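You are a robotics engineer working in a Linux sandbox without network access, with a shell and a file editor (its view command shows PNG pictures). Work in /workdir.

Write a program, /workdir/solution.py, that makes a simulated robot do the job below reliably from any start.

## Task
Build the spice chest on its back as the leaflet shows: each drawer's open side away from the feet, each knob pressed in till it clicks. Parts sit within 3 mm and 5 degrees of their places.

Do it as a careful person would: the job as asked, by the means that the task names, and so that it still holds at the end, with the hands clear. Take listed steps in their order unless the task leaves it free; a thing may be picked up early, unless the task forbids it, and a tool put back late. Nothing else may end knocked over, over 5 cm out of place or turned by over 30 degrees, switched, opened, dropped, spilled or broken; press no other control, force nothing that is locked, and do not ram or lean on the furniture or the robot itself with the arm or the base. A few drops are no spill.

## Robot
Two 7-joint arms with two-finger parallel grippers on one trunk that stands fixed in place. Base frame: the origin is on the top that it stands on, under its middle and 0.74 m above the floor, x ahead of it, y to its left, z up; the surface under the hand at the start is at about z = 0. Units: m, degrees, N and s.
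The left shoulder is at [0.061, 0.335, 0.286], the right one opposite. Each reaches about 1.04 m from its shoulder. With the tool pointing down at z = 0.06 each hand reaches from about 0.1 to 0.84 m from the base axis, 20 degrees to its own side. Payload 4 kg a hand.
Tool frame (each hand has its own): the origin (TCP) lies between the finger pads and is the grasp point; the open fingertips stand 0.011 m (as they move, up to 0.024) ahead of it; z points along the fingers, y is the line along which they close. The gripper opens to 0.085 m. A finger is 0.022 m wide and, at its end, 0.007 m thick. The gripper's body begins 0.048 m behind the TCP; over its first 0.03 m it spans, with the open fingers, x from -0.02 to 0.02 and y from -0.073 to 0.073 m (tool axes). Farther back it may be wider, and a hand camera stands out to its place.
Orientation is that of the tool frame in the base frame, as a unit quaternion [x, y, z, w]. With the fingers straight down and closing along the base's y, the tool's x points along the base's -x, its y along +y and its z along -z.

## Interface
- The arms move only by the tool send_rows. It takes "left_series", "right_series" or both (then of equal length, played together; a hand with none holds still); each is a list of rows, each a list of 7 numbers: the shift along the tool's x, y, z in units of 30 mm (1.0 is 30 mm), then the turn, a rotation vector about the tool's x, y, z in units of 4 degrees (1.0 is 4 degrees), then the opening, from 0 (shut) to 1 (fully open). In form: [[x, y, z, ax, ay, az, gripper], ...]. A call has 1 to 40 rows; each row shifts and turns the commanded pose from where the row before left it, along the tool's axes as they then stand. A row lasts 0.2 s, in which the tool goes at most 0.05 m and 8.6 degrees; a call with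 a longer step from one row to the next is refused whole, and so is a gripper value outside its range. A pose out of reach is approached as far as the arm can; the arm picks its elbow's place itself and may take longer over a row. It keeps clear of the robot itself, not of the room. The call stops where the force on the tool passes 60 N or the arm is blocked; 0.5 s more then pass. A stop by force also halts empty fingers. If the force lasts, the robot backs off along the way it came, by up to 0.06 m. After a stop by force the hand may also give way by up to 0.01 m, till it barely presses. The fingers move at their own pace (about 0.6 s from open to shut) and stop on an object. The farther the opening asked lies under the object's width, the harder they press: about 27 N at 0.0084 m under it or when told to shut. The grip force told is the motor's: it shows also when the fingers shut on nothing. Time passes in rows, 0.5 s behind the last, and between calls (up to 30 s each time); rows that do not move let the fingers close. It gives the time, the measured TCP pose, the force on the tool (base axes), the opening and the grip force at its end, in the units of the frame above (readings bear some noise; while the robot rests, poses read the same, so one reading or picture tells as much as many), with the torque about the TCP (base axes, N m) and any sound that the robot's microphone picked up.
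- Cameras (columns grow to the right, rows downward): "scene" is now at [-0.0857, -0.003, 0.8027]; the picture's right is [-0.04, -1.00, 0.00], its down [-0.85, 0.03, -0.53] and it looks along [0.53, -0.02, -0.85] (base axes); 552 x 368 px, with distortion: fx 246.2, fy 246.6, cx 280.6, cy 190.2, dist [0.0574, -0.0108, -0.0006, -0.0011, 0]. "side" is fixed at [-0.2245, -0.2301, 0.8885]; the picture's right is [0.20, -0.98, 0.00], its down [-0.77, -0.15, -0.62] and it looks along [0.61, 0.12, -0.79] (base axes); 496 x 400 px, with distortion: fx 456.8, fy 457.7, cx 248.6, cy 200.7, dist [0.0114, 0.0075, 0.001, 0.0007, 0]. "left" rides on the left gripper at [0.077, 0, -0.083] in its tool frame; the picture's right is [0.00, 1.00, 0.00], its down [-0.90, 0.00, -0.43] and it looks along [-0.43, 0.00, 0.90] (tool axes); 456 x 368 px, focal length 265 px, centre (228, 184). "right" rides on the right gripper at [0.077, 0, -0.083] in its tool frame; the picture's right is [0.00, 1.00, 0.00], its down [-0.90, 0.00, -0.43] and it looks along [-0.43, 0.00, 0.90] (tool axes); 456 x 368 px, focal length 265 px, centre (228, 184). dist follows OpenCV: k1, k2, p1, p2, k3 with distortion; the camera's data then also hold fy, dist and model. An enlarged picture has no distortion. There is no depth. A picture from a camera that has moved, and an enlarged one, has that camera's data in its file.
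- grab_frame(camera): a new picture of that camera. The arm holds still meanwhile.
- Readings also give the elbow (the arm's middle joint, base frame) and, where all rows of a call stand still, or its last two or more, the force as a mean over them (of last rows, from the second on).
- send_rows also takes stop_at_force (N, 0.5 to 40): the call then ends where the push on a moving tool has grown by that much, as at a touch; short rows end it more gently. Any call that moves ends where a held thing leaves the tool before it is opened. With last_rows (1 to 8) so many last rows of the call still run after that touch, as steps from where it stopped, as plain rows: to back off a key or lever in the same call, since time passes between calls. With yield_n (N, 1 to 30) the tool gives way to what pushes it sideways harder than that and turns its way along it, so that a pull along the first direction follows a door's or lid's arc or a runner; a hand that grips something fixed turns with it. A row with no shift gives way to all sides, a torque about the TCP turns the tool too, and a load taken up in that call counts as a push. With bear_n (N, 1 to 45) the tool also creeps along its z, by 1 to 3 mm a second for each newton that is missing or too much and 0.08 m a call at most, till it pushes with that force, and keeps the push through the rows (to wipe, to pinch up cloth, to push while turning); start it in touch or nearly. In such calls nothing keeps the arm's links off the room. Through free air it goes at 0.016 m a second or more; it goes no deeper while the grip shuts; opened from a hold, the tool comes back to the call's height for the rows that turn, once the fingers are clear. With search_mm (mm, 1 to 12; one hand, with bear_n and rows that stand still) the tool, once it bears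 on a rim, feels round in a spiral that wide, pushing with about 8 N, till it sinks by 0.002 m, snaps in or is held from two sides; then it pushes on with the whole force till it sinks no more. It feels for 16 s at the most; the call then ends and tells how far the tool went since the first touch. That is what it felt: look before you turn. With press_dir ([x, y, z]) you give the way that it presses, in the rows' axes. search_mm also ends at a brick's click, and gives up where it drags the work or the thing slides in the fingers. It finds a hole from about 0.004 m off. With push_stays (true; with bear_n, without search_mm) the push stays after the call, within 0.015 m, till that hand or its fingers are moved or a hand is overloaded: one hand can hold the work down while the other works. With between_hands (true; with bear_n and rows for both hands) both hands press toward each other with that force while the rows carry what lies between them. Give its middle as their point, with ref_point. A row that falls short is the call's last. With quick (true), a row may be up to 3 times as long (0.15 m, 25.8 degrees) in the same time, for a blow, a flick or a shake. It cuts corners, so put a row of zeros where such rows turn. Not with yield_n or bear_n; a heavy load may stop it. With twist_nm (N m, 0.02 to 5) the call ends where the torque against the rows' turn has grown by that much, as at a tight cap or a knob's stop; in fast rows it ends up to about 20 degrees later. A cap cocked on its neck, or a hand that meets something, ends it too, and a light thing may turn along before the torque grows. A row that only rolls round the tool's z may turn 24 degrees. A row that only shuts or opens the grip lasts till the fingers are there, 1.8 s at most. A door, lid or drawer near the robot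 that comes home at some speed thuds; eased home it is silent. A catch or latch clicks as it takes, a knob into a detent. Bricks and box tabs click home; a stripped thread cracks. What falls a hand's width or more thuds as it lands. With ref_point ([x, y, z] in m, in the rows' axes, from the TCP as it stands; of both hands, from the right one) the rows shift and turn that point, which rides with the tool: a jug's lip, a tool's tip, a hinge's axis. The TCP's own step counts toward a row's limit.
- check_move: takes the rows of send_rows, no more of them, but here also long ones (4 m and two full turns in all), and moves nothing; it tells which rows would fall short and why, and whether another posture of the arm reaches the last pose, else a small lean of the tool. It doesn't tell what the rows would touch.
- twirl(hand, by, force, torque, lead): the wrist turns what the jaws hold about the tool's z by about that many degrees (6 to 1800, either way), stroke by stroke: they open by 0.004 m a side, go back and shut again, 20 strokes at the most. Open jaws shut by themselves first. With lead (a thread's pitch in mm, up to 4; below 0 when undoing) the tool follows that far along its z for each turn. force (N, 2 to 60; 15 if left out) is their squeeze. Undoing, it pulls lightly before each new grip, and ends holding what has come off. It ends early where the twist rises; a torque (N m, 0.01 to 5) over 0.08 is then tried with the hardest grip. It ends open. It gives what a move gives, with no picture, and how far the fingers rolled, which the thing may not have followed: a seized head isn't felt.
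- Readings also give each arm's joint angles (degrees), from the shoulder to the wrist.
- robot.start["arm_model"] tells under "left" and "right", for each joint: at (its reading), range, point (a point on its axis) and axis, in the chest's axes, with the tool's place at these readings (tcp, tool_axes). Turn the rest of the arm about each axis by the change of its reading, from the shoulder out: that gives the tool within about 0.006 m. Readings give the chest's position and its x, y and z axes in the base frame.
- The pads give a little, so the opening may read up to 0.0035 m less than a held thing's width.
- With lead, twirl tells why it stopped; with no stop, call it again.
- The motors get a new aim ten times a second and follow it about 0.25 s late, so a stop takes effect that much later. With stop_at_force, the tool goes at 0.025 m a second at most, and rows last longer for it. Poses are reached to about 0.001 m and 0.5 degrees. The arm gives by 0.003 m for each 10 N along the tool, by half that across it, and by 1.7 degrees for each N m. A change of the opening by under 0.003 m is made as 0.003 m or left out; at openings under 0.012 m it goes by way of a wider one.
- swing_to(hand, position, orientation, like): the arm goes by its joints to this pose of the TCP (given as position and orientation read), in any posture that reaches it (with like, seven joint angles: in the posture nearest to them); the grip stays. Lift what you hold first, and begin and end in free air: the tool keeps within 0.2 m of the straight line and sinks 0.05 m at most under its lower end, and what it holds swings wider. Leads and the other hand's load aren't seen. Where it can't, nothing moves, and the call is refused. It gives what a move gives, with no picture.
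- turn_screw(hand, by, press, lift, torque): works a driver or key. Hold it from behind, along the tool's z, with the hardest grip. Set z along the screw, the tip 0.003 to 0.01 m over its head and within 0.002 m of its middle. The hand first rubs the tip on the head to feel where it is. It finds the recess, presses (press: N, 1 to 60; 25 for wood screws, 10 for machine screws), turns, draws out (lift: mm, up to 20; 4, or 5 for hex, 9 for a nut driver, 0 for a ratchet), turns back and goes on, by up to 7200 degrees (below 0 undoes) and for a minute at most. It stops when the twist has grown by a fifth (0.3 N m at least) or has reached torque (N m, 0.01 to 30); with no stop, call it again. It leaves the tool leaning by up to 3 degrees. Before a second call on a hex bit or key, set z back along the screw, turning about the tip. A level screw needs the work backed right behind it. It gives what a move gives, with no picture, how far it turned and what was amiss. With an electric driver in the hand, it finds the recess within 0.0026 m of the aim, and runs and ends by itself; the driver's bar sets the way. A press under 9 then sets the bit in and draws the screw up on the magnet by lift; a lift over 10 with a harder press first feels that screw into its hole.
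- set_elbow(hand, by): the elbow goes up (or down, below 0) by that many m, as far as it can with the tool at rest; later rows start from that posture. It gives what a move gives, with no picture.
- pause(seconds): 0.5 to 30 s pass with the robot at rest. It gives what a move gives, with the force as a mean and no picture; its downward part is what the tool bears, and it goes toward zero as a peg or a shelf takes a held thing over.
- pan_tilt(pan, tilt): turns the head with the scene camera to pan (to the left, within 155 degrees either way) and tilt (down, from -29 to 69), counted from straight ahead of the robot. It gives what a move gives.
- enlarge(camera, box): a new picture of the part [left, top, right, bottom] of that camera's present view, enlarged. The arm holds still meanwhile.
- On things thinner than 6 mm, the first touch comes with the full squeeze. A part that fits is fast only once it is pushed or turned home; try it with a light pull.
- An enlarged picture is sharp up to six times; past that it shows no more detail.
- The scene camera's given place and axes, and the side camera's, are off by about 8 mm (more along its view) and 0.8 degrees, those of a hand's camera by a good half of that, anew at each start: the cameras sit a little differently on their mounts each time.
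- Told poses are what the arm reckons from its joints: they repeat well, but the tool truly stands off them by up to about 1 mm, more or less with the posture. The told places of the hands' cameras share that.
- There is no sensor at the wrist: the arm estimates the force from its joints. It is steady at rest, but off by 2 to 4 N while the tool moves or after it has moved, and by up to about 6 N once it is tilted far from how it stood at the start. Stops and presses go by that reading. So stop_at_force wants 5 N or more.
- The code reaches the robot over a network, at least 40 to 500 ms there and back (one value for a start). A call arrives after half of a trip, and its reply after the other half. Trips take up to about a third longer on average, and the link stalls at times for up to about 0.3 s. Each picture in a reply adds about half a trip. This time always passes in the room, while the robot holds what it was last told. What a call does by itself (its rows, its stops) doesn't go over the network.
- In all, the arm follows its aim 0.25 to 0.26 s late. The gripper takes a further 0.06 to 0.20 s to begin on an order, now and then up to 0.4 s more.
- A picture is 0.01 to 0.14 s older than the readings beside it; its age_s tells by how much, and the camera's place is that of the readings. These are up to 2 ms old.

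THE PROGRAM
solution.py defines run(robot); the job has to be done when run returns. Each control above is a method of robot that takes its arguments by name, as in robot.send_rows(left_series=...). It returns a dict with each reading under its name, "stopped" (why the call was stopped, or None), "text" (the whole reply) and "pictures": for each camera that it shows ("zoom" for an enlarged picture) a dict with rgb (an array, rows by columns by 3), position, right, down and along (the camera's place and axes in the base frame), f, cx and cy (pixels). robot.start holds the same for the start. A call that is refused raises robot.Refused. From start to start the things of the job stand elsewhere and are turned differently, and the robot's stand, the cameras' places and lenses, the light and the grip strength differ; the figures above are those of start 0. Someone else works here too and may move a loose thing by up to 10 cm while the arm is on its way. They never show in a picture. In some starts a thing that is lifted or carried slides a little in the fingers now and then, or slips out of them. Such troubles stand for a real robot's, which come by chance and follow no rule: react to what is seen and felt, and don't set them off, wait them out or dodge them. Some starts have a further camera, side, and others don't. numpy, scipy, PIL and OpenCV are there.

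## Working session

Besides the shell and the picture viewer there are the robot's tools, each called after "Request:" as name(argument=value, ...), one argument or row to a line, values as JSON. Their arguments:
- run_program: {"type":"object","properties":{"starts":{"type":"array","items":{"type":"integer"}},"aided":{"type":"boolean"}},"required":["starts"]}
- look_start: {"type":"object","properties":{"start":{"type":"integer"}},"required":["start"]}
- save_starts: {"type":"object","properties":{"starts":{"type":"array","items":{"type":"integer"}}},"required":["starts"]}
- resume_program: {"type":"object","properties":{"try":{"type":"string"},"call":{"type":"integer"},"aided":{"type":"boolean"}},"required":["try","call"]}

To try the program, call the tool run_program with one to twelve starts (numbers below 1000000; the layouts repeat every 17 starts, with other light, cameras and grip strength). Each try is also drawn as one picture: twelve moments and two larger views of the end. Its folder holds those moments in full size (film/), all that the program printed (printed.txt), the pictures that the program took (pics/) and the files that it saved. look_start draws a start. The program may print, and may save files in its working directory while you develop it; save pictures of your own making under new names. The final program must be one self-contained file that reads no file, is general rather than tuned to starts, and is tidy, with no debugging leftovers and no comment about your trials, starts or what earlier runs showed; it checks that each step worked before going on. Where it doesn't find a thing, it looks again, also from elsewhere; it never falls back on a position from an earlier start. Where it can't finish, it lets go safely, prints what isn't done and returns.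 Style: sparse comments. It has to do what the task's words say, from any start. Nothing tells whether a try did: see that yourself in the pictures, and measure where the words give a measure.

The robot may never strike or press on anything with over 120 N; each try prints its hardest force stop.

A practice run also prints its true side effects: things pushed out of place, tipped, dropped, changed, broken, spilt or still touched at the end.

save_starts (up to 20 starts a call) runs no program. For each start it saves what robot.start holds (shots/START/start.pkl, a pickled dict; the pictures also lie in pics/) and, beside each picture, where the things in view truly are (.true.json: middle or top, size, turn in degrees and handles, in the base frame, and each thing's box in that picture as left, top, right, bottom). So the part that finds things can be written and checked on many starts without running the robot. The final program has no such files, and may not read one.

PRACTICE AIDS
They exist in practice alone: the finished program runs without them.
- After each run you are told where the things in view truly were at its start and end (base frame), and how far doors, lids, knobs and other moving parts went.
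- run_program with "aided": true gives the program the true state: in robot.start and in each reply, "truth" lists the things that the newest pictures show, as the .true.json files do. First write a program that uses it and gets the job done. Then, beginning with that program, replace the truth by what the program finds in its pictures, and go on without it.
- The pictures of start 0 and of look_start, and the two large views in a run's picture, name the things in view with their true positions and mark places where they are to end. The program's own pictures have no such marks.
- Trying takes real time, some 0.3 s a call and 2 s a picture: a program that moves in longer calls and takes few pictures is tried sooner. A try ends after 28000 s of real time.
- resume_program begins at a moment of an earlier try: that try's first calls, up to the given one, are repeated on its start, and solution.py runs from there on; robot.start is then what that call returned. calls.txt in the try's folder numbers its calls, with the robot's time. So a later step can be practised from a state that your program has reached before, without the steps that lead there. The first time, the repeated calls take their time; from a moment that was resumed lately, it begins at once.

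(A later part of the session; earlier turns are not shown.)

```bash
cd /workdir && cat src/c_arm.py && sed -n 1,70p src/g_survey.py && sed -n 36,66p src/f_find.py
```

```text
# ---------------------------------------------------------------- the arms

FULL_OPENING = 0.085
HOVER = 0.06
CAMERA = rigid(np.array([[0, 1, 0], [-0.9018, 0, -0.4322], [-0.4322, 0, 0.9018]]).T, (0.077, 0, -0.083))
MAST = np.array([(-0.012 - 0.09 * z, 0, z, 0.057) for z in np.arange(0.03, 0.9, 0.05)])
BODY_SPHERES = [(0, -0.015, -0.07, 0.024), (0, 0.015, -0.07, 0.024), (0, 0, -0.115, 0.043), (0, 0, -0.16, 0.042),
                (0, 0, -0.2, 0.042), (0, 0, -0.25, 0.046), (0, 0, -0.305, 0.052), (-0.042, 0, -0.1, 0.024),
                (0.082, 0, -0.098, 0.022), (0.055, 0, -0.112, 0.012), (0.06, -0.028, -0.152, 0.026),
                (0.06, 0.028, -0.152, 0.026)]


def fingertip(opening):
    """How far the fingertips stand ahead of the TCP."""
    return np.sqrt(0.0571 ** 2 - (opening / 2 - 0.0055) ** 2) - 0.0328


def hand_spheres(opening):
    """Rows of x, y, z, radius and the wanted room, in the tool frame."""
    tip, y = fingertip(opening), opening / 2
    finger = [(x, y + 0.0035, tip - back, 0.0035, 0.002) for x in (-0.008, 0.008) for back in (0.003, 0.013, 0.025)]
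    finger += [(0, y + 0.0035, tip - 0.003, 0.0035, 0.002), (0, y + 0.0065, tip - 0.014, 0.007, 0.002),
               (0, y + 0.0065, tip - 0.028, 0.008, 0.002), (0, y + 0.008, tip - 0.049, 0.016, 0.003),
               (0, y + 0.02, tip - 0.057, 0.014, 0.003), (0, y / 2 + 0.036, -0.056, 0.016, 0.004),
               (0, 0.056, -0.076, 0.017, 0.004)]
    finger = np.array(finger)
    return np.vstack([finger, finger * (1, -1, 1, 1, 1), np.c_[BODY_SPHERES, np.full(len(BODY_SPHERES), 0.008)]])


def finger_boxes(opening):
    tip, y = fingertip(opening), opening / 2
    parts = [((-0.0115, y, tip - 0.038), (0.0115, y + 0.014, tip + 0.001)),
             ((-0.02, y - 0.002, -0.055), (0.02, y + 0.032, tip - 0.037)),
             ((-0.02, min(y, 0.02), -0.062), (0.02, 0.075, tip - 0.055)), ((-0.02, 0, -0.08), (0.022, 0.04, -0.046))]
    return [Box.between(np.multiply(a, (1, s, 1)), np.multiply(b, (1, s, 1))) for a, b in parts for s in (-1, 1)]


class Arm:
    """One arm's kinematics, for many postures at a time, and its present state."""

    def __init__(self, name, start):
        self.name, self.side = name, 1 if name == 'left' else -1
        model = start['arm_model'][name]
        chest = rigid(np.array(start['chest axes']).T, start['chest position'])
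        self.zero = np.radians(model['at'])
        self.limits = np.radians(np.array(model['range']) + (6, -6))
        self.limits[[3, 5, 6]] = np.radians([(14, 142), (14, 114), (-163, 163)])
        self.pivots = apply(chest, model['point'])
        self.axes = unit(np.array(model['axis']) @ chest[:3, :3].T)
        self.rest = chest @ rigid(Rotation.from_matrix(np.array(model['tool_axes']).T).as_matrix(), model['tcp'])
        self.twists = np.zeros((7, 4, 4))
        for X, axis, pivot in zip(self.twists, self.axes, self.pivots):
            X[:3, :3], X[:3, 3] = np.cross(np.eye(3), axis), np.cross(pivot, axis)
        self.base = self.pivots[0] * (1, 1, 0)
        self.column = np.array([(*self.base[:2], z, 0.051) for z in np.arange(0.02, 0.33, 0.03)])
        self.read(start)
        self.aim, self.origin, self.grip = self.T, self.q, FULL_OPENING
        self.held, self.hold = None, None
        self.caution = 1.0
        self.parking = self.solve([shift(0.12, 0.67 * self.side, 0.37) @ facing(-100 * self.side)])[0][0]

    def read(self, reply):
        self.T = rigid(Rotation.from_quat(reply[self.name + '_orientation']).as_matrix(), reply[self.name + '_position'])
        self.q = np.radians(reply[self.name + '_joint angles'])
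        self.opening = reply[self.name + '_opening']
        self.force = np.array(reply[self.name + '_force'])  #dev

    def forward(self, Q):
        G = np.tile(np.eye(4), (len(Q), 1, 1))
        pivots, axes = [], []
        for X, axis, pivot, angle in zip(self.twists, self.axes, self.pivots, (Q - self.zero).T[:, :, None, None]):
            pivots.append(G[:, :3, :3] @ pivot + G[:, :3, 3])
            axes.append(G[:, :3, :3] @ axis)
            G = G @ (np.eye(4) + np.sin(angle) * X + (1 - np.cos(angle)) * (X @ X))
        return G @ self.rest, np.stack(pivots, 1), np.stack(axes, 1)

    def solve(self, targets, swivel=0.0, seed=None):
        """Elbow-up postures for the targets with joint 3 at swivel (or near seed), and which are usable."""
        targets = np.array(targets)
        wrist = targets[:, :3, 3] - 0.31 * targets[:, :3, 2] - self.base
        Q = np.tile([0, 0.4, 0, 1.6, 0, 1.2, 0] if seed is None else seed, (len(targets), 1))
        if seed is None:
            Q[:, 2] = swivel
            Q[:, 0] = np.arctan2(wrist[:, 1], wrist[:, 0]) * self.axes[0, 2] + 0.6 * Q[:, 2]
            T, _, axes = self.forward(Q)
            x, want = T[:, :3, 0], targets[:, :3, 0]
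            Q[:, 6] = np.arctan2((np.cross(x, want) * axes[:, 6]).sum(1), (x * want).sum(1))
        for _ in range(22):
            T, pivots, axes = self.forward(Q)
            turn = Rotation.from_matrix(targets[:, :3, :3] @ T[:, :3, :3].transpose(0, 2, 1)).as_rotvec()
            error = np.c_[targets[:, :3, 3] - T[:, :3, 3], 0.3 * turn]
            if abs(error).max() < 1e-4:
                break
            J = np.concatenate([np.cross(axes, T[:, None, :3, 3] - pivots), 0.3 * axes], 2)
            J[:, 2] *= seed is not None
            step = (J @ np.linalg.solve(J.transpose(0, 2, 1) @ J + 1e-4 * np.eye(6), error[..., None]))[..., 0]
            Q += step / np.maximum(abs(step).max(1, keepdims=True) / 0.4, 1)
        reached = abs(error).max(1) < 5e-4
        if seed is not None:
            return Q, reached
        Q = (Q + np.pi) % (2 * np.pi) - np.pi
        return Q, reached & ((Q > self.limits[:, 0]) & (Q < self.limits[:, 1])).all(1)

    def allows(self, Q, *ends):
        """For each posture, whether the shoulder, elbow and wrist are bent within their range or that of the ends."""
        low, high = np.min([self.limits[:, 0], *ends], axis=0), np.max([self.limits[:, 1], *ends], axis=0)
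        return ((Q > low - 0.01) & (Q < high + 0.01))[:, 1::2].all(1)

    def links(self, pivots):
        """Spheres along the upper arm and the forearm."""
        share = np.linspace(0.15, 1, 7)[:, None]
        spans = [pivots[:, a, None] * (1 - share) + pivots[:, b, None] * share for a, b in ((1, 3), (3, 5))]
        return np.concatenate(spans, 1), np.r_[np.full(7, 0.058), np.linspace(0.052, 0.044, 7)]

    def spheres(self, q, with_hand=True):
        T, pivots, _ = self.forward(q[None])
        centres, radii = self.links(pivots)
        parts = [self.column, np.c_[centres[0], radii + 0.008]]
        if with_hand:
            hand = hand_spheres(self.opening)
            parts.append(np.c_[apply(T[0], hand[:, :3]), hand[:, 3] + (0.002 if self.held else 0.008)])
        return np.vstack(parts)

    def admits(self, tools, opening):
        """For each pose, whether the robot's own guard round this arm's column lets a hand come there."""
        hand = hand_spheres(opening)
        X = apply_each(tools, hand[:, :3]) - self.base
        distances = norm(X - np.clip(X, (0, 0, 0.046), (0, 0, 0.33)), axis=2) - hand[:, 3]
        return distances.min(1) > 0.052 + 0.01 * self.caution

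    def load(self):
        """Points on what the hand holds, in the tool frame."""
        return np.zeros((0, 3)) if self.held is None else apply(self.hold, self.held.shape.skin())

    def lowest(self, Q):
        """How low the hand and its load get in these postures."""
        spheres = np.vstack([hand_spheres(self.opening)[:, :4], np.pad(self.load(), ((0, 0), (0, 1)))])
        rows = self.forward(Q)[0][:, 2]
        return (rows[:, :3] @ spheres[:, :3].T + rows[:, 3:] - spheres[:, 3]).min()

    def room(self, Q, opening, boxes, others, load=None, margin=0.0):
        """For each posture, the least distance to anything beyond the room wanted; below 0 is too close."""
        T, pivots, _ = self.forward(Q)
        hand = hand_spheres(opening)
        fingers = len(hand) - len(BODY_SPHERES)
        if load is not None:
            hand = np.vstack([hand, np.c_[load, np.tile((0, 0.012), (len(load), 1))]])
        links, radii = self.links(pivots)
        on_hand = np.einsum('nij,mj->nmi', T[:, :3, :3], hand[:, :3]) + T[:, None, :3, 3]
        X = np.concatenate([on_hand, links], 1)
        size = np.r_[hand[:, 3] + hand[:, 4] * self.caution, radii + 0.02]
        least = (X[..., 2] - size)[:, fingers:].min(1)
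        low, high = X.min((0, 1)) - 0.12, X.max((0, 1)) + 0.12
        for box in boxes:
            corners = box.corners()
            if (corners.min(0) < high).all() and (corners.max(0) > low).all():
                least = np.minimum(least, (box.distance(X) - size - margin * (np.arange(len(size)) < len(hand))).min(1))
        for spheres, count in ((np.vstack([others, MAST]), len(size)), (self.column, len(hand))):
            squares = (X[:, :count] ** 2).sum(2)[..., None] + (spheres[:, :3] ** 2).sum(1)
            d = np.sqrt(np.maximum(squares - 2 * X[:, :count] @ spheres[:, :3].T, 0))
            least = np.minimum(least, (d - spheres[:, 3] - size[:count, None]).min((1, 2)))
        d = norm(on_hand[:, :, None] - links[:, None, :5], axis=3) - radii[:5] - size[:len(hand), None]
        return np.minimum(least, d.min((1, 2)))



# ---------------------------------------------------------------- finding the kit

QUARTERS = [Box.between((x0, y0, 0), (x1, y1, 0.09)).corners()
            for x0, x1 in ((-0.1, 0.42), (0.36, 0.95)) for y0, y1 in ((-0.45, 0.12), (0.06, 0.66))]
LOOKOUTS = [(0, -0.12), (0, 0.12), (0.2, 0.25), (0.2, -0.22), (0.15, 0.55), (0.45, 0.45), (0.45, 0.15), (0.45, -0.12),
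            (0.4, -0.42), (0.75, -0.25), (0.8, 0.05), (0.72, 0.35), (0.22, 0), (0.1, -0.52), (-0.08, 0.5)]


class Surveyor(Rig):
    def begin(self):
        """Finds the carcass and the leaflet, and learns how the cameras sit on their mounts."""
        for arm in self.arms:
            self.park(arm)
        pan = self.robot.start['head pan, tilt'][0]
        for aside, tilt in ((0, 56), (-15, 52), (15, 60)):
            self.call('pan_tilt', pan=pan + aside, tilt=tilt)
            self.call('pause', seconds=0.5)
            whole = self.look('scene')
            whole.camera.learn_tint([whole])
            easel = find_easel(whole)
            chest, share = find_carcass(whole, Plan(cell=0.004))
            if easel is not None and share > 0.6:
                break
        else:
            raise Trouble('the carcass or the leaflet is not to be seen')
        close = self.look('scene', CARCASS.bounds.moved(chest).corners(0.02))
        chest = orient_carcass([chest], close)[0]
        self.easel, self.chest = Thing(EASEL, easel), Thing(CARCASS, levelled(chest))
        self.things, self.lost, self.unknown = [self.easel, self.chest], [], [ANYTHING]
        views = [self.look('scene', corners) for corners in QUARTERS]
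        for arm in self.arms[::-1]:
            views += self.circle(arm)
            for x, y in ((0.65, 0.13), (0.25, 0.15), (0.25, 0.45)) if arm.side > 0 else ((0.65, -0.12), (0.25, -0.2)):
                views += self.overlook((x, y, 0), 0.45, [arm])
        if calibrate(self.chest.T, [close], chest, FIXED) is None:
            views = views[len(QUARTERS):]
        self.gauge_easel(views, whole)
        return views

    def gauge_easel(self, views, whole):
        """Measures the leaflet's stand, starting from where it was and from where the head's whole picture shows it."""
        starts = [T for T in (self.easel.T, find_easel(whole)) if T is not None]
        T, share = max((trace_easel(T, views, self.boxes(self.easel)) for T in starts), key=lambda each: each[1])
        self.log('easel', share, T[:2, 3] * 1000, heading(T[:3, 0]), (T - self.easel.T)[:2, 3] * 1000)
        if share > 0.55:
            self.easel.T = T

    def check_easel(self, views=()):
        close = self.look('scene', EASEL.bounds.moved(self.easel.T).corners(0.05))
        self.gauge_easel([close, *views], self.look('scene'))

    def circle(self, arm):
        """Calibrates the hand's camera on the carcass, with the hand turned, leant and set off in several ways."""
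        target = apply(self.chest.T, (0, 0, RIM))
        ways = [(-10, 0), (20, 0.08), (-10, 0), (20, -0.08)]
        options = []
        for lean, aside in ways:
            poses = [[T @ shift(y=aside)] for T in viewpoints(target, [0.25], [lean], range(0, 360, 15))]
            options.append([Q[0] for Q in self.postures(arm, poses, FULL_OPENING) if Q is not None])
        views = []
        for spread in (2.4, 1.6):
            for own, roll in zip(options, np.linspace(-spread, spread, 4) * (1 if arm.q[6] < 0 else -1)):
                misfit = lambda q: abs(q[6] - roll) + abs(q[2]) + 0.7 * all(q is not other for other in own)
                self.travel(arm, min(sum(options, []), key=misfit))
                views.append(self.look(arm.name, CARCASS.bounds.moved(self.chest.T).corners(0.025)))
            T = calibrate(self.chest.T, views, self.chest.T)
            if T is not None:
                self.chest.T = T
            return levelled(T)
    views[0].camera.mount = np.eye(4)


def find_easel(view):
    """Searches for the pose at which the leaflet's ten drawings stand out from the paper beside them."""
    drawings = list(itertools.product((0.128, 0.218), (-0.15, -0.05, 0.05, 0.15))) + [(0.046, -0.1), (0.046, 0.1)]
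    probes = apply(LEAN, [(x, y + aside, 0) for aside in (0, -0.05, 0.05) for x, y in drawings])
    red, yellow, _ = view.chroma()
    warmth = cv2.GaussianBlur(red + yellow, (0, 0), 0.008 * view.f)
    spots = np.stack(np.meshgrid(np.arange(0.1, 0.9, 0.012), np.arange(-0.6, 0.7, 0.012), 0), -1).reshape(-1, 3)
    best = (0.0, None)
    for yaw in range(-120, 121, 3):
        pixels = view.project(spots[:, None] + apply(spin('z', yaw), probes))
        on, left, right = view.sample(warmth, pixels).reshape(len(spots), 3, -1).swapaxes(0, 1)
        scores = np.clip((on - np.maximum(left, right)) / 0.2, -1, 1).mean(1)
        if scores.max() > best[0]:
            best = (scores.max(), flat(*spots[scores.argmax(), :2], yaw))
    if best[0] > 0.4:
        return trace_easel(best[1], [view])[0]


def trace_easel(T, views, boxes=()):
    """The best fit of the leaflet's edges and printed lines from several starts, since they look alike."""
    starts = [levelled(T, 0.002) @ shift(x, y) for x, y in itertools.product(np.linspace(-0.024, 0.024, 5), repeat=2)]
    doubt = (0.01, 0.01, 0.0005, 0.002, 0.002, 0.05)
    return max((fit(EASEL, start, views, boxes, 0.007, doubt, 0.002) for start in starts), key=lambda each: each[1])


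def settle(shape, T, views, boxes, span=0.008):
    return fit(shape, slide(shape, T, views, boxes, span), views, boxes, reach=0.003, slack=0.0008)
```

```bash
cd /workdir && ls runs | tail -8 && d=$(ls -d runs/053*) && ls $d | head -20 && sed -n 835,856p $d/calls.txt | cut -c1-260 && grep -n "shove" src/i_build.py
```

```text
050_start500032
050_start500033
051_start500019
052_start500025
052_start500027
052_start500044
052_start500049
053_start500004
calls.txt
film
film.png
log.txt
pics
printed.txt
solution.py
states.pkl
views.pkl
835 1812.8 s enlarge
836 1828.1 s send_rows
837 1830.9 s send_rows
838 1831.0 s enlarge
839 1833.1 s send_rows
840 1834.9 s swing_to
841 1834.9 s enlarge
842 1837.5 s send_rows
843 1837.5 s enlarge
844 1841.3 s send_rows
845 1843.0 s swing_to
846 1843.1 s enlarge
847 1868.6 s enlarge
848 1872.0 s enlarge
849 1872.1 s enlarge
850 1875.3 s enlarge
851 1875.4 s enlarge
852 1881.9 s send_rows
853 1884.8 s send_rows
854 1887.6 s send_rows
855 1889.5 s swing_to
856 1890.7 s send_rows
119:    def shove(self, knob):
121:        arm, q, T, step = self.plan_shove(knob)
123:            self.log('shove', arm.name, arm.caution, knob.middle * 1000, step * 1000)
406:        if shape is KNOB and any(self.shove(knob) for knob in things if knob.T[2, 3] < 0.013):
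```

```bash
cd /workdir && cat src/i_build.py
```

```text
# ---------------------------------------------------------------- handling a part

PECKS = np.array([(0, 0), (0, 0), (1, 0), (-1, 0), (0, 1), (0, -1), (2, 0), (-2, 0)])
ON_CARCASS = (0.01, 0.01, 0.0005, 0.001, 0.001, 0.2)


class Handler(Planner):
    def held_boxes(self):
        return [box for arm in self.arms if arm.held for box in arm.held.boxes()]

    def see_chest(self, view):
        boxes = self.boxes(self.chest) + self.held_boxes()
        boxes += [Box(box.T, box.half + 0.002) for drawer in self.fitted(*DRAWERS) for box in drawer.boxes()]
        T = slide(CARCASS, levelled(self.chest.T), [view], boxes, 0.006, 2)
        T, share = fit(CARCASS, T, [view], boxes, 0.002, ON_CARCASS)
        self.log('chest', share, T)
        return T if share > 0.55 else None

    def gauge_hold(self, arm, views):
        """Measures how the part sits in the fingers, in which it may have slid and turned."""
        shape, centre, boxes = arm.held.shape, shift(z=fingertip(arm.opening) - 0.01), self.boxes()
        if shape is KNOB:
            shape, doubt, spans, blur = PINCHED_KNOB, (0.002, 0.0005, 0.002, 0.01, 0.1, 0.001), (0.006, 0.006, 30), 0.0005
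        else:
            turns = 0.012 + 0.02 * abs(arm.hold[1, :3]) - 0.008 * abs(arm.hold[1, [1, 2, 0]])
            doubt, spans, blur = np.r_[0.003, 0.003, 0.003, turns], (0.02, 0.02, 20), 0.0015
        T, share = fit(shape, arm.T @ arm.hold, views, boxes, 0.002, doubt, slack=0.0005)
        first = share  #dev
        if share < 0.85:
            slides = np.array(list(itertools.product(*[np.linspace(-span, span, 21) for span in spans])))
            slides = rigids(Rotation.from_euler('y', slides[:, 2:], degrees=True), slides[:, [0, 2, 1]] * (1, 0, 1))
            other = sharpest(shape, arm.T @ centre @ slides @ inv(centre) @ arm.hold, views, boxes, blur)
            other = fit(shape, other, views, boxes, 2 * blur, doubt, slack=0.0005)
            T, share = other if other[1] > share + 0.12 else (T, share)
        self.log('hold', len(views), share, untwist(inv(arm.T @ arm.hold) @ T) * (1000, 1000, 1000, 57, 57, 57), first)
        if share > 0.45:
            arm.hold, arm.held.T = inv(arm.T) @ T, T
        return share

    def sight(self, arm, thing):
        """Measures the part from where the hand hovers, and forgets it if it is not there."""
        shape, boxes, giver = thing.shape, self.boxes(thing), self.other(arm)
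        self.follow(arm, [], rest=1)
        view = self.look(arm.name, shape.bounds.moved(thing.T).corners(0.02))
        if thing.fallen:
            T, share = fit(shape, thing.T, [view], boxes, 0.003, np.multiply(FREE, 0.3), slack=0.0008)
        elif shape is KNOB:
            starts = [knob.T for knob in find_knobs([view], boxes) if norm(knob.middle - thing.middle) < 0.02]
            starts.append(slide(KNOB, thing.T, [view], boxes, 0.004, 8))
            T, share = max((fit(KNOB, T, [view], boxes, 0.0015, LYING) for T in starts), key=lambda each: each[1])
        else:
            T, share = settle(shape, levelled(thing.T, thing.T[2, 3]), [view], boxes, 0.006 if shape in BOARDS else 0.012)
        empty = emptiness(shape, T, [view], boxes)[0]
        self.log('sight', share, empty, untwist(inv(thing.T) @ T) * (1000, 1000, 1000, 57, 57, 57))
        if share > (max(0.95 - 0.1 * len(thing.failures), 0.6) if shape is KNOB else 0.45 + empty):
            thing.T = T
            giver.hold = inv(giver.T) @ T
        elif giver.held is not thing:
            self.forget(thing)
            raise Trouble(f'a {shape.name} is not where it was')

    def pick(self, thing, arm, grip, q):
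        """Takes the part from where it is, be that the other hand; False if it stands otherwise than planned for."""
        planned, giver = thing.T, self.other(arm)
        poses = [T for T in viewpoints(thing.middle, [0.22], (0, 20, -15)) if not self.hidden(thing, T)]
        watcher = self.hidden(thing, arm.forward(q[None])[0][0]) and (self.visit(poses, [arm]) or self.visit(poses))
        thing.failures.append(grip.T)
        if not watcher:
            self.travel(arm, q, grip.opening)
        self.sight(watcher or arm, thing)
        distance, angle = gap(planned, thing.T)
        if distance > 0.005 or angle > 8:
            thing.failures.pop()
            return False
        if watcher:
            self.travel(arm, q, grip.opening)
        T = thing.T @ grip.T
        self.centre(arm, T @ shift(z=-0.035), (0, 0, 0.035))
        self.feel(arm, T)
        if gap(arm.T, T)[0] < 0.003:
            self.open(arm, 0)
        self.log('grip', arm.opening, grip.width, untwist(inv(T) @ arm.T) * (1000, 1000, 1000, 57, 57, 57))
        least = 0.016 if thing.shape is KNOB else grip.width - 0.004 - 0.005 * grip.rough
        if not least < arm.opening < grip.width + 0.003:
            self.open(arm, grip.opening)
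            self.move(arm, T @ shift(z=-HOVER))
            if giver.held is not thing:
                self.forget(thing)
            raise Trouble(f'the {arm.name} hand did not get hold of a {thing.shape.name}')
        thing.failures.pop()
        lift = lift_of(thing)
        arm.held, arm.hold = thing, grip.hold
        if giver.held is thing:
            self.let_go(giver)
            self.move(giver, giver.T @ shift(z=-HOVER))
        else:
            self.work_free(arm)
            self.lift(arm, lift)
        return True

    def work_free(self, arm):
        """Tries whether a part that is in the carcass comes up without it, and else leaves it there."""
        thing, T = arm.held, arm.T
        if CARCASS.bounds.moved(self.chest.T).distance(thing.middle - (0, 0, 0.04)) > 0 or not self.chest_in_sight(arm):
            return
        self.feel(arm, raised(T, 0.012), 15)
        if not self.chest_in_sight(arm):
            self.feel(arm, T)
            self.let_go(arm)
            self.move(arm, T @ shift(z=-HOVER))
            self.forget(thing)
            raise Trouble(f'a {thing.shape.name} is wedged in the carcass')

    def chest_in_sight(self, arm):
        return self.see_chest(self.look(arm.name)) is not None

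    def shove(self, knob):
        """Pushes a knob that no grip reaches into the open with shut fingers; False if there is no way to."""
        arm, q, T, step = self.plan_shove(knob)
        if arm:
            self.log('shove', arm.name, arm.caution, knob.middle * 1000, step * 1000)
            knob.failures.append(inv(knob.T) @ T)
            self.travel(arm, q, 0.0)
            self.centre(arm, T @ shift(z=-0.035), (0, 0, 0.035))
            self.feel(arm, T)
            self.log('beside', (arm.T[:3, 3] - T[:3, 3]) * 1000)
            if gap(arm.T, T)[0] < 0.003:
                self.feel(arm, shift(*step) @ T)
                knob.T = shift(*(arm.T - T)[:2, 3]) @ knob.T
            self.forget(knob)
            self.move(arm, arm.T @ shift(z=-HOVER))
        return bool(arm)

    def let_go(self, arm):
        arm.held = None
        self.open(arm, arm.opening + RELEASE + 0.002)

    def land(self, arm, goals):
        """Brings the held part above the best of the goals, and returns that."""
        landings = self.landings(arm, arm.held, arm.hold, arm.opening, goals)
        if not landings:
            raise NoWay(f'the {arm.name} hand cannot bring the {arm.held.shape.name} to its place')
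        self.travel(arm, landings[0][2])
        self.follow(arm, [], rest=1)
        return landings[0][1]

    def watch(self, arm):
        """The camera that sees the held part along the line of the jaws: the other hand's, or else the head's."""
        axis = abs(arm.hold[1, :2]).argmax()
        watcher = self.face(arm.held, (1, -1), 0.02, 55, 0.36, [self.other(arm)], axis)
        self.busy = arm
        return watcher.name if watcher else 'scene'

    def set_down(self, arm, goals):
        thing, goal = arm.held, self.land(arm, goals)
        if thing.shape in BOARDS and goal[2, 2] > 0.9:
            side = self.watch(arm)
            views = [self.look(arm.name), self.look(side, thing.shape.bounds.moved(thing.T).corners(0.03))]
            self.gauge_hold(arm, views[:1 + (side != 'scene')])
        T = goal @ inv(arm.hold)
        self.move(arm, raised(T, 0.025))
        self.sink(arm, T[2, 3] - 0.002, 6, 0.002)
        self.log('set down', (arm.T[:3, 3] - T[:3, 3]) * 1000, arm.force)
        self.let_go(arm)
        thing.T, thing.relaid = goal, True
        self.follow(arm, line(arm.aim, arm.T @ shift(z=-0.04), 0.02), rest=1)

    def put_aside(self, arm):
        """Leaves the held part on a free place, or failing that where it is."""
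        thing = arm.held
        self.lift(arm, max(0.125 - lowest(thing.shape, thing.T), 0))
        for tilt in (0, 90, -90):
            with contextlib.suppress(NoWay):
                return self.set_down(arm, self.free_places(thing, tilt))
        self.sink(arm, arm.T[2, 3] - min(lowest(thing.shape, thing.T), arm.lowest(arm.q[None])), 6)
        self.let_go(arm)
        self.forget(thing)

    def withdraw(self):
        """Empties both hands and takes them up, clear of anything that may have fallen."""
        for arm in sorted(self.arms, key=lambda each: bool(each.held)):
            for _ in range(2):
                with contextlib.suppress(Trouble):
                    if arm.held:
                        self.put_aside(arm)
                    if not self.other(arm).held:
                        self.rise(arm, 0.22 - arm.lowest(arm.q[None]))
                    break


# ---------------------------------------------------------------- building

class Builder(Handler):
    def gauge_chest(self, view):
        """Measures the carcass as this camera sees it; what is in it goes along."""
        T = self.see_chest(view)
        if T is None:
            self.doubted.append(self.chest)
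            raise Trouble('the carcass is not where it was')
        self.place_chest(T)

    def side_view(self, name, thing):
        """A picture of the part and the carcass, its camera's place made to agree with the carcass."""
        view = self.look(name, np.vstack([each.shape.bounds.moved(each.T).corners(0.012) for each in (thing, self.chest)]))
        T = self.see_chest(view)
        if T is not None:
            view.told = self.chest.T @ inv(T) @ view.told
        return [view] * (T is not None)

    def gauge(self, arm, side):
        """Measures the carcass and the held part, with the help of a camera at the side if there is one."""
        view = self.look(arm.name)
        self.gauge_chest(view)
        return self.gauge_hold(arm, [view] + (self.side_view(side, arm.held) if side else []))

    def enter(self, arm, level, bevel, depth):
        """Sinks by depth below the level at which the part meets the rim, pushing harder once the bevel leads it."""
        for force in (6, 11):
            self.sink(arm, level - depth, force, 0.001)
            self.log('down', '', (arm.T[2, 3] - level) * 1000, arm.force)
            if not depth - 0.0018 > level - arm.T[2, 3] > bevel:
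                break
        return level - arm.T[2, 3] > depth - 0.0018

    def lower(self, arm, home, side):
        """Sinks the part that has entered as far as the hand can go, and sets it straight again where it sticks."""
        for force in (10, 12, 12):
            T = home()
            rise = self.shortfall(arm.held, T, arm.opening, 0.04) or -0.002
            self.sink(arm, T[2, 3] + rise, force)
            self.log('down', '', rise, (arm.T[:3, 3] - T[:3, 3]) * 1000, arm.force)
            if arm.T[2, 3] < T[2, 3] + max(rise, 0) + 0.002:
                break
            self.gauge(arm, side)
            if gap(arm.T, home())[1] > 1:
                self.feel(arm, raised(home(), arm.held.T[2, 3] - FLOOR + 0.002), 15)

    def slide_in(self, arm, seat):
        """Lowers the held board or drawer into its place, trying a little aside where it catches on the rim."""
        thing, side, hold = arm.held, None, arm.hold
        overhead = (abs(apply(inv(hold), CAMERA[:3, 3])) < thing.shape.half + 0.015)[:2].all()
        for n, peck in enumerate(PECKS):
            home = lambda: self.chest.T @ seat @ shift(*0.0009 * peck) @ inv(arm.hold)
            if not side and (n or overhead or thing.shape in BOARDS or self.gauge(arm, None) < 0.7
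                             or gap(hold, arm.hold)[1] > 2):
                side = self.watch(arm)
                self.gauge(arm, side)
            self.move(arm, raised(home(), DEPTH + 0.009))
            self.follow(arm, [], rest=1)
            self.gauge(arm, side)
            T = home()
            self.centre(arm, raised(T, DEPTH + 0.006), arm.hold[:3, 3])
            self.log('above', arm, seat)
            if self.enter(arm, T[2, 3] + DEPTH, 0.002, 0.009):
                if side:
                    self.gauge(arm, side)
                if gap(T, home())[1] < 1.2 and abs(T[2, 3] - home()[2, 3]) < 0.003:
                    self.lower(arm, home, side)
                    return side
            self.move(arm, raised(arm.T, T[2, 3] + DEPTH + 0.035 - arm.T[2, 3]))
            self.follow(arm, [], rest=1)
            if side:
                self.gauge(arm, side)
        raise Trouble(f'the {thing.shape.name} does not go in')

    def is_home(self, arm, thing, seat, side):
        """Whether the pictures show the board or drawer down in its place."""
        view, T = self.look(arm.name), self.chest.T @ seat
        self.gauge_chest(view)
        views = [view] + (self.side_view(side, Thing(thing.shape, T)) if side else [])
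        return find_seated(thing.shape, self.chest.T @ seat, views, self.boxes(thing))

    def sight_hole(self, hole, view):
        """The camera's place and its line of sight to the middle of the hole; nothing if the hole is partly hidden."""
        boxes = [box for knob in self.fitted(KNOB) for box in knob.boxes()] + self.held_boxes()
        rims = [Box(box.T, box.half + 0.001) for box in self.chest.boxes()]
        T = slide(HOLE, hole, [view], boxes, 0.006, 0)
        T, share = fit(HOLE, T, [view], boxes, 0.0015, (0.005, 0.005, 0.001, 1e-5, 1e-5, 1e-5), slack=0.0003)
        self.log('hole', share, (T[:3, 3] - hole[:3, 3]) * 1000, view.sees(apply(hole, HOLE.points), rims).mean())
        if share < 0.85 and not view.sees(apply(hole @ shift(z=0.0005), HOLE.points), rims).all():
            return []
        if share < 0.6:
            self.doubted.append(self.chest)
            raise Trouble('a hole is not where it should be')
        return [(view.T[:3, 3], unit(apply(T, (0, 0, DEPTH)) - view.T[:3, 3]))]

    def locate_hole(self, hole, sights):
        """Where the lines of sight meet, near the level of the drawers' fronts."""
        weights = [np.eye(3) - np.outer(way, way) for _, way in sights] + [np.diag((1e-6, 1e-6, 0.03))]
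        points = [eye for eye, _ in sights] + [(*hole[:2, 3], RIM)]
        mouth = np.linalg.solve(sum(weights), sum(W @ point for W, point in zip(weights, points)))
        self.log('mouth', mouth * 1000)
        return rigid(hole[:3, :3], mouth - (0, 0, DEPTH))

    def peg_in(self, arm, seat):
        """Sets the held knob's peg in its hole; returns the knob's place as found."""
        hole = self.chest.T @ seat @ shift(z=-DEPTH - STEM)
        close = lambda T, shape: shape.bounds.moved(T).corners(0.005)
        if self.gauge_hold(arm, [self.look(arm.name, close(arm.held.T, KNOB))]) < 0.75:
            raise Trouble('a knob sits askew in the fingers')
        steep = self.sight_hole(hole, self.look(arm.name, close(hole, HOLE)))
        hole = self.locate_hole(hole, steep)
        home = lambda: hole @ shift(z=DEPTH + STEM) @ inv(arm.hold)
        for peck in PECKS:
            self.move(arm, raised(home(), PEG + 0.007))
            self.follow(arm, [], rest=1)
            view = self.look(arm.name, np.vstack([close(hole, HOLE), close(arm.held.T, KNOB)]))
            self.gauge_hold(arm, [view])
            hole = self.locate_hole(hole, steep + self.sight_hole(hole, view))
            T = shift(*apply(spin('z', heading(view.T[:3, 2])), (*0.0012 * peck, 0))) @ home()
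            self.centre(arm, raised(T, PEG + 0.003), apply(arm.hold, (0, 0, -STEM - PEG)))
            self.log('above', arm, seat)
            if self.enter(arm, T[2, 3] + PEG, 0.0006, 0.007):
                return inv(self.chest.T) @ hole @ shift(z=DEPTH + STEM)
        raise Trouble('a knob does not find its hole')

    def thumb(self, spot, travel, force):
        """Presses on the spot with shut fingertips."""
        poses = [shift(*spot) @ facing(yaw) @ shift(z=-fingertip(0) - 0.02) for yaw in range(0, 360, 30)]
        arm = self.visit(poses, opening=0.0)
        if arm is None:
            raise Trouble('no hand can press there')
        T = shift(*spot) @ facing(heading(-arm.T[:3, 0])) @ shift(z=-fingertip(0))
        self.centre(arm, raised(T, 0.008), (0, 0, fingertip(0)))
        self.sink(arm, T[2, 3] - travel, force, 0.001)
        self.log('thumb', (arm.T[:3, 3] - T[:3, 3]) * 1000, arm.force, self.heard)
        self.move(arm, raised(T, 0.04))

    def click(self, seat):
        """Presses a knob that stands in its hole till it clicks."""
        top = apply(self.chest.T @ seat, (0, 0, 0.007))
        for force in (25, 32, 40):
            if self.heard.rfind('snap') <= self.heard.rfind('pop'):
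                self.thumb(top, 0.012, force)
        return self.heard.rfind('snap') > self.heard.rfind('pop')

    def insert(self, arm, seat):
        thing, self.heard = arm.held, ''
        seat = inv(self.chest.T) @ self.land(arm, alike(thing.shape, self.chest.T @ seat))
        if thing.shape is KNOB:
            seat = self.peg_in(arm, seat)
        else:
            side = self.slide_in(arm, seat)
        self.let_go(arm)
        home = False
        try:
            self.lift(arm, max(0.06, 0.16 - arm.T[2, 3]))
            home = self.click(seat) if thing.shape is KNOB else self.is_home(arm, thing, seat, side)
        finally:
            if not home:
                self.forget(thing)
        if home:
            thing.seat, thing.T = seat, self.chest.T @ seat
        self.log('done', arm, seat)

    def push_home(self, thing, seat):
        """Deals with a part that is in its place already, or part way in; False if it is not."""
        for goal in alike(thing.shape, self.chest.T @ seat) if thing.known else ():
            foot, angle = apply(inv(goal), thing.T[:3, 3]), gap(goal, thing.T)[1]
            if norm(foot[:2]) < 0.0025 and foot[2] < 0.002 and angle < (8 if thing.shape is KNOB else 2):
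                if thing.shape is KNOB:
                    self.heard = ''
                    self.click(seat)
                thing.seat, thing.T = inv(self.chest.T) @ goal, goal
                return True
            feet = apply(inv(goal) @ thing.T, np.outer((-1, 1), thing.shape.half * (1, 0, 0)))
            entered = abs(feet[:, 1]).max() < 0.004 and abs(foot[0]) < 0.008 and feet[:, 2].max() < DEPTH - 0.003
            if thing.shape is not KNOB and entered and angle < 12 and self.pushes < 5:
                ends = apply(thing.T, [(side * (thing.shape.half[0] - 0.02), 0, DEPTH) for side in (-1, 1)])
                spot = max(ends, key=lambda end: end[2]) if angle > 0.7 else ends.mean(0)
                self.pushes += 1
                self.thumb(spot, min(spot[2] - RIM + 0.002, np.ptp(ends[:, 2]) + 0.003 + (angle <= 0.7)), 18)
                self.forget(thing)
                return True
        return False

    def carry_out(self, thing, way, seat):
        self.log('plan', thing.shape.name, way.arm.name, way.grip.cost, way.arm.caution,
                 'stopover' * (way.stopover is not None), 'meeting' * (way.meeting is not None))
        if self.pick(thing, way.arm, way.grip, way.q):
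            if way.meeting is not None:
                self.travel(way.arm, way.meeting)
                self.gauge_hold(way.arm, [self.look(way.arm.name)])
            elif way.stopover is not None:
                self.set_down(way.arm, [way.stopover])
            else:
                self.insert(way.arm, seat)

    def advance(self, shape, seat):
        """Does the next thing that brings such a part nearer to its place."""
        T, busy = self.chest.T @ seat, any(arm.held for arm in self.arms)
        order = lambda thing: (len(thing.failures) // 3, not thing.fallen, not thing.relaid, norm(thing.middle - T[:3, 3]))
        things = sorted(self.loose(shape), key=order)
        for thing in things:
            if not thing.known and not thing.fallen:
                return self.tell_drawer(thing) if shape in DRAWERS else self.tell_shelves(thing.middle)
            if not busy and self.push_home(thing, seat):
                return
            way = self.plan(thing, alike(shape, T))
            if way:
                return self.carry_out(thing, way, seat)
            if busy:
                break
        if shape is KNOB and any(self.shove(knob) for knob in things if knob.T[2, 3] < 0.013):
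            return
        for thing in things:
            thing.failures.clear()
        self.doubted += things[:1] + [self.chest]
        raise Trouble(f'no hand can take a {shape.name} to its place')

    def install(self, shape, seat):
        troubles, self.pushes = [], 0
        for _ in range(70):
            if self.filled(shape, seat) or len(troubles) > 19:
                break
            try:
                while self.doubted:
                    self.review(self.doubted.pop().middle, shape)
                self.hunt(shape, lambda: self.loose(shape) and not (self.lost and self.missing(shape)))
                self.advance(shape, seat)
            except (Trouble, ValueError, cv2.error) as trouble:
                self.log('TROUBLE', trouble)
                print('Setback:', trouble)
                troubles += [trouble] * (4 if isinstance(trouble, (NotFound, Knock)) else 1)
                self.withdraw()
                if isinstance(trouble, Knock):
                    self.check_easel()
                    self.doubted.append(self.chest)
        if not self.filled(shape, seat):
            raise Trouble(f'a {shape.name} is not in its place' + ''.join(f': {last}' for last in troubles[-1:]))

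    def prepare(self):
        for arm in self.arms:
            self.move(arm, raised(arm.T, max(0.36 - arm.T[2, 3], 0)))
        for _ in range(2):
            with contextlib.suppress(Trouble):
                return self.take_stock()
            self.log('TROUBLE', 'survey')
        self.take_stock()

    def retire(self):
        self.withdraw()
        for arm in self.arms:
            with contextlib.suppress(Trouble):
                self.park(arm)
```

```bash
cd /workdir && d=runs/053_start500004; cat t_state.py; grep -n "shove\|easel\|TROUBLE\|beside" $d/log.txt | cut -c1-220 | head -30; cat dev_hook.py | head -60
```

```text
from vv import *
from mock import Mock
np.set_printoptions(suppress=True,precision=2,linewidth=200)
def world(folder,step):
    start=int(folder.split('start')[1]); m=Mock(start%17); s=Builder(m)
    st=pickle.loads(pickle.load(open(f'runs/{folder}/states.pkl','rb'))[step])
    for nm,dd in st['things']:
        t=Thing(SH[nm],dd['T']); t.__dict__.update(dd); s.things.append(t)
    s.easel,s.chest=s.things[:2]; s.ground=cv2.convexHull(np.vstack([st['ground'].reshape(-1,2)]+[a.base[:2]+(x,y) for a in s.arms for x in (-.045,.045) for y in (-.045,.045)]).astype(np.float32)); s.log=lambda *a:None
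    for arm in s.arms:
        a=m.arms[arm.name]; a.q=arm.parking.copy(); a.T=a.forward(a.q[None])[0][0]
    s.call('pause'); s.unknown=[]
    for arm in s.arms: arm.aim=arm.T
    return m,s
SEATS=STEPS
if __name__=='__main__':
    m,s=world(sys.argv[1],int(sys.argv[2])); shape,seat=SEATS[int(sys.argv[2])]
    print([(t.shape.name[:6],t.middle*1000) for t in s.things if t.seat is None])
    th=min(s.loose(shape),key=lambda t:norm(t.middle-s.chest.middle)); goals=alike(shape,s.chest.T@seat)
    s.busy=s.arms[0]
    way=s.plan(th,goals); arm,g,q=way[:3]; print(arm.name,g.cost,np.degrees(q),th.middle)
    s.travel(arm,q,g.opening); T=th.T@g.T; s.move(arm,T); s.open(arm,g.width); arm.held,arm.hold=th,g.hold; s.move(arm,raised(T,lift_of(th)))
    print(np.degrees(arm.q),arm.T[:3,3],arm.T[:3,2])
    room=lambda Q,margin=0.0: s.room(arm,Q,arm.opening,load=arm.load(),parked=False,margin=margin)
    print([(len(Q),h[-1].round(2)) for Q,h in s.exits(arm,arm.q,room)], room(arm.q[None]))
    L=s.landings(arm,th,g.hold,g.width,goals); print([(round(c,2),np.degrees(q).round()) for c,_,q in L[:4]])
    for c,_,q in L[:4]:
        t0=time.time(); print(s.route(arm,q,arm.opening)[0] is not None,time.time()-t0)
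2:[606 1843s] easel 0.8626 [433.51 238.08] 90.322 [  7.28 -12.58]
3:[608 1843s] easel 0.9016 [433.38 238.45] 90.1911 [-0.14  0.36]
6:[632 1920s] easel 0.6599 [428.47 236.08] 90.5917 [-4.91 -2.36]
13:[644 1962s] TROUBLE the left hand did not get hold of a knob
15:[666 1997s] easel 0.6924 [428.27 237.46] 90.5467 [-0.21  1.37]
23:[676 2037s] TROUBLE the left hand did not get hold of a knob
25:[703 2094s] easel 0.6795 [435.01 238.19] 90.4636 [6.74 0.73]
32:[714 2132s] TROUBLE the left hand did not get hold of a knob
34:[737 2174s] easel 0.5455 [427.55 238.11] 90.6537 [-7.45 -0.08]
79:[842 2403s] shove left 1.0 [143.4  334.67  16.49] [ 16.82 -62.79   0.  ]
81:[848 2442s] beside [0.26 0.56 0.81]
86:[872 2485s] easel 0.3011 [438.48 262.58] 92.028 [ 3.48 24.39]
98:[874 2513s] TROUBLE the left arm was stopped: stopped in row 8 (left hand): the force on the tool passed its limit at 88 N (the readings are from after the stop); the commanded pose is now the measured one
100:[877 2516s] easel 0.5 [456.56 248.64] 90.5152 [21.56 10.45]
102:[878 2523s] TROUBLE the left arm was stopped: stopped in row 3 (left hand): the force on the tool changed by as much as was asked; the commanded pose now lies on the row's line, as far along as the tool got
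103:[880 2523s] easel 0.3194 [448.   213.43] 91.1851 [ 12.99 -24.76]
105:[881 2528s] TROUBLE the left arm was stopped: stopped in row 2 (left hand): the force on the tool changed by as much as was asked; the commanded pose now lies on the row's line, as far along as the tool got
106:[883 2528s] easel 0.3113 [434.92 236.58] 90.1249 [-0.09 -1.61]
108:[884 2532s] TROUBLE the left arm was stopped: stopped in row 2 (left hand): the force on the tool changed by as much as was asked; the commanded pose now lies on the row's line, as far along as the tool got
109:[886 2532s] easel 0.3209 [463.6  268.82] 91.5487 [28.6  30.64]
115:[907 2610s] TROUBLE a knob is not where it was
117:[928 2663s] easel 0.2975 [409.43 237.67] 90.6896 [-25.58  -0.52]
132:[983 2970s] TROUBLE a hole is not where it should be
143:[1031 3183s] TROUBLE a hole is not where it should be
154:[1073 3328s] TROUBLE a hole is not where it should be
arm = b.arms[0]
for name in ('left', 'right', 'scene'):
    b.cameras[name] = Camera(name, robot.grab_frame(camera=name)['pictures'][name])
b.move(arm, arm.T @ shift(z=-0.1))
note([(t.shape.name, (t.T[:3, 3] * 1000).round()) for t in b.things if t.shape is KNOB])
whole = b.look('scene'); whole.camera.learn_tint([whole], b.boxes())
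k = min(b.loose(KNOB), key=lambda k: norm(k.middle[:2] - (0.22, 0.16)))
k.T = lying(0.15, 0.33, 0); b.forget(k)
for a in b.arms[::-1]: b.circle(a)
b.place_chest(b.chest.T)
calibrate(b.chest.T, [b.look('scene', CARCASS.bounds.moved(b.chest.T).corners(0.02))], b.chest.T, FIXED)
b.check_easel(); b.check_easel()
```

```bash
cd /workdir && d=runs/053_start500004; sed -n 76,98p $d/log.txt | cut -c1-330; cat tail_dev.py | head -120
```

```text
  call 841 send_rows heard: snap stopped in row 20 (left hand): the force on the tool changed by as much as was asked; the commanded pose now lies on the row's line, as far along as the tool got
[841 2402s] thumb [ 0.3  -0.01  1.  ] [ 0.4 -1.3 -0.8] snap
[842 2403s] step 14
[842 2403s] shove left 1.0 [143.4  334.67  16.49] [ 16.82 -62.79   0.  ]
[847 2440s] near 0 [-0.2  -0.24 -1.11] [ 0.19 -0.16 -0.07]
[848 2442s] beside [0.26 0.56 0.81]
[860 2470s] swept left [0.01 2.03] [ 24.   5. -20. 118.   4.  78.   2.] [ 69.   4.   0. 120.   8.  76.  17.] 
[862 2474s] swept left [0.01 5.38] [ 38.   1. -34. 120.  10.  78.  11.] [ 69.   4.   0. 120.   8.  76.  17.] 
[864 2476s] swept left [0.01 5.11] [ 39.   2. -34. 120.  11.  78.  10.] [ 69.   4.   0. 120.   8.  76.  17.] 
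[870 2485s] review [0.16 0.27 0.02] knob
[872 2485s] easel 0.3011 [438.48 262.58] 92.028 [ 3.48 24.39]
[872 2485s] block 0.0 None
[872 2485s] seek knob ([336.0, 241.0, 106.0], 161, 166) 0.3407
[872 2485s] seek knob ([157.0, 285.0, 18.0], 36, 167) 0.6165
[872 2485s] seek knob ([326.0, 234.0, 106.0], -103, 96) 0.4563
[872 2485s] seek knob ([83.0, 296.0, 12.0], 51, 18) 0.4278
[872 2485s] seek knob ([84.0, 293.0, 42.0], 170, 17) 0.3246
[872 2485s] seek knob ([72.0, 281.0, 29.0], -60, 117) 0.3368
[872 2485s] seek knob ([337.0, 233.0, 81.0], -73, 124) 0.294
[872 2485s] seek knob ([328.0, 223.0, 65.0], 179, 132) 0.2587
[872 2485s] plan knob left 5.3333 1.0 stopover 
  call 874 send_rows stops so far: 1, the hardest at 88 N stopped in row 8 (left hand): the force on the tool passed its limit at 88 N (the readings are from after the stop)
[874 2513s] TROUBLE the left arm was stopped: stopped in row 8 (left hand): the force on the tool passed its limit at 88 N (the readings are from after the stop); the commanded pose is now the measured one


import io, os, pickle, sys, traceback
np.set_printoptions(suppress=True, linewidth=200, precision=2)
SHAPES = {s.name: s for s in (CARCASS, EASEL, KNOB, RACK, BLOCK) + BOARDS + DRAWERS}
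class Spy:
    def __init__(s, robot):
        s._r = robot; s.start = dict(robot.start); s.Refused = robot.Refused; s.n = 0; s.last = robot.start
    def __getattr__(s, name):
        def f(**a):
            s.n += 1
            try: reply = getattr(s._r, name)(**a)
            except s.Refused as e:
                s.n -= 1; note('REFUSED', name, str(e)[:200]); raise
            if 'clock' in reply: s.last = reply
            if reply.get('stopped') or reply.get('heard'): note('  call', s.n, name, brief(reply['text']))
            return reply
        return f
LOGFILE = open('log.txt', 'w')
def note(*a): print(*a, file=LOGFILE, flush=True)
def brief(text): return ' '.join(l for l in text.split('\n') if not l.startswith(('left_', 'right_', 'chest', 'head', 'clock', 'left joints', 'right joints'))).replace('; the commanded pose is now the measured one', '')[:300]
def tellT(shape, T): return ((Thing(shape, T).middle * 1000).round(0).tolist(), round(heading(T[:3, 0])), round(np.degrees(np.arccos(np.clip(T[2, 2], -1, 1)))))
def setting(name, default=None): return open('/workdir/' + name).read().strip() if os.path.exists('/workdir/' + name) else default
pack = lambda k, x: cv2.imencode('.png', np.ascontiguousarray(x))[1] if k == 'rgb' else cv2.imencode('.png', (x * 5000).astype(np.uint16))[1] if k == 'clear' else x
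class Dev(Builder):
    def finish(s, first):
        for n, (shape, seat) in list(enumerate(STEPS))[first:int(setting('dev_last', 99))]:
            s.log('step', n); s.install(shape, seat)
        s.retire()
    views = []; states = {}; reviews = []
    def look(s, *a, **k):
        v = super().look(*a, **k)
        s.views.append((s.robot.n, {k: pack(k, x) for k, x in v.__dict__.items() if k not in ('image', 'camera', 'fingers')}, v.camera.name, [(b_.T, b_.half) for b_ in v.fingers])); return v
    def truth(s, camera):
        tr = s.robot.grab_frame(camera=camera)['truth']; return tr['things'] if isinstance(tr, dict) else tr
    def state(s):
        return dict(things=[(t.shape.name, {k: v for k, v in t.__dict__.items() if k != 'shape'}) for t in s.things], cameras={n: dict(c.__dict__) for n, c in s.cameras.items()},
                    ground=getattr(s, 'ground', None), n=s.robot.n, grips=[a.grip for a in s.arms], busy=s.arms.index(s.busy))
    def log(s, what, *a):
        aided = 'truth' in s.robot.start
        if what == 'TROUBLE' and not isinstance(a[0], (Trouble, str)): traceback.print_exc(file=LOGFILE)
        if what == 'review': s.reviews.append((s.robot.n, a, s.state()))
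        if what == 'step': s.states[a[0]] = pickle.dumps(s.state()); pickle.dump(s.states, open('states.pkl', 'wb'))
        if what in ('above', 'done'):
            if not aided or not os.path.exists('/workdir/dev_truth'): return
            arm, seat = a
            tr = s.truth(arm.name)
            ch = [t for t in tr if 'carcass' in t['name']]
            if not ch: return
            C = flat(*ch[0]['centre'][:2], ch[0]['yaw']); P = C @ seat
            tr = [t for t in tr if 'carcass' not in t['name']]
            t = max(tr, key=lambda t: t['centre'][2] - 5 * norm(np.array(t['centre'][:2]) - P[:2, 3]))
            a = (t['name'], apply(inv(P), t['centre']) * 1000, (t['yaw'] - heading(P[:3, 0]) + 90) % 180 - 90, t.get('tilt'))
        if what == 'seek':
            a = (a[0].name, tellT(a[0], a[1])) + a[2:]
        if what in ('review', 'TROUBLE') and aided and s.lost:
            a += ('lost', [(t.shape.name, tellT(t.shape, t.T)) for t in s.lost])
            if what == 'review': a += tuple((t['name'], t['centre'], t['yaw'], t.get('tilt')) for t in s.truth('scene') if any(x.shape.name in t['name'] for x in s.lost))
        if what == 'chest': a = (a[0], a[1][:3, 3] * 1000, heading(a[1][:3, 0]))
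        if what == 'down': a = a[1:]
        if what == 'route':
            if a[1]: return
            a = (a[0].name, 'NONE', np.degrees(a[0].q).round(), np.degrees(a[2]).round(), a[0].T[:3, 3], s.room(a[0], a[0].q[None], a[0].opening, load=a[0].load(), parked=False))
        if what == 'swept':
            if a[1][0] < 0.005 and not a[4]: return
            a = (a[0].name, np.round(a[1], 3), np.degrees(a[0].q).round(), np.degrees(a[2]).round(), brief(a[3]))
        note(f'[{s.robot.n} {s.robot.last["clock"]:.0f}s]', what, *[round(float(x), 4) if isinstance(x, (float, np.floating)) else x for x in a])
def run(robot):
    spy = Spy(robot); resumed = robot.start['clock'] > 1
    if resumed:
        folder, step = open('/workdir/dev_resume').read().split()[:2]
        st = pickle.loads(pickle.load(open(f'/workdir/runs/{folder}/states.pkl', 'rb'))[int(step)])
        spy.start['pictures'] = {n: dict(f=1, cx=0, cy=0, rgb=np.zeros((2, 2, 3))) for n in st['cameras']}
    b = Dev(spy); globals()["LOG"] = b.log
    try:
        if resumed:
            for n, c in st['cameras'].items(): b.cameras[n].__dict__.update(c)
            for name, d in st['things']:
                t = Thing(SHAPES[name], d['T']); t.__dict__.update(d); t.known = t.known or (t.shape not in DRAWERS and 'failures' not in d); b.things.append(t)
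            b.easel, b.chest = b.things[:2]; b.unknown = []; b.ground = st['ground']; spy.n = st['n']; b.busy = b.arms[st['busy']]
            for arm, g in zip(b.arms, st['grips']): arm.grip = g
            if os.path.exists('/workdir/dev_hook.py'): exec(open('/workdir/dev_hook.py').read(), globals(), locals())
            b.finish(int(step))
        else:
            b.prepare(); b.finish(0)
    except Exception:
        traceback.print_exc(file=LOGFILE); print(traceback.format_exc()[-200:])
    note('calibration', [(untwist(c.mount) * (1000, 1000, 1000, 57, 57, 57)).round(2) for c in b.cameras.values()])
    out = {'views': b.views}
    out['reviews'] = b.reviews
    out['cameras'] = {n: c.__dict__ for n, c in b.cameras.items()}
    out['things'] = [(t.shape.name, t.T, t.seat) for t in b.things]
    pickle.dump(out, open('views.pkl', 'wb'))
    print('clock', b.robot.last['clock'], 'calls', b.robot.n, 'pictures', len(b.views), 'MB', __import__('resource').getrusage(0).ru_maxrss // 1024)
```

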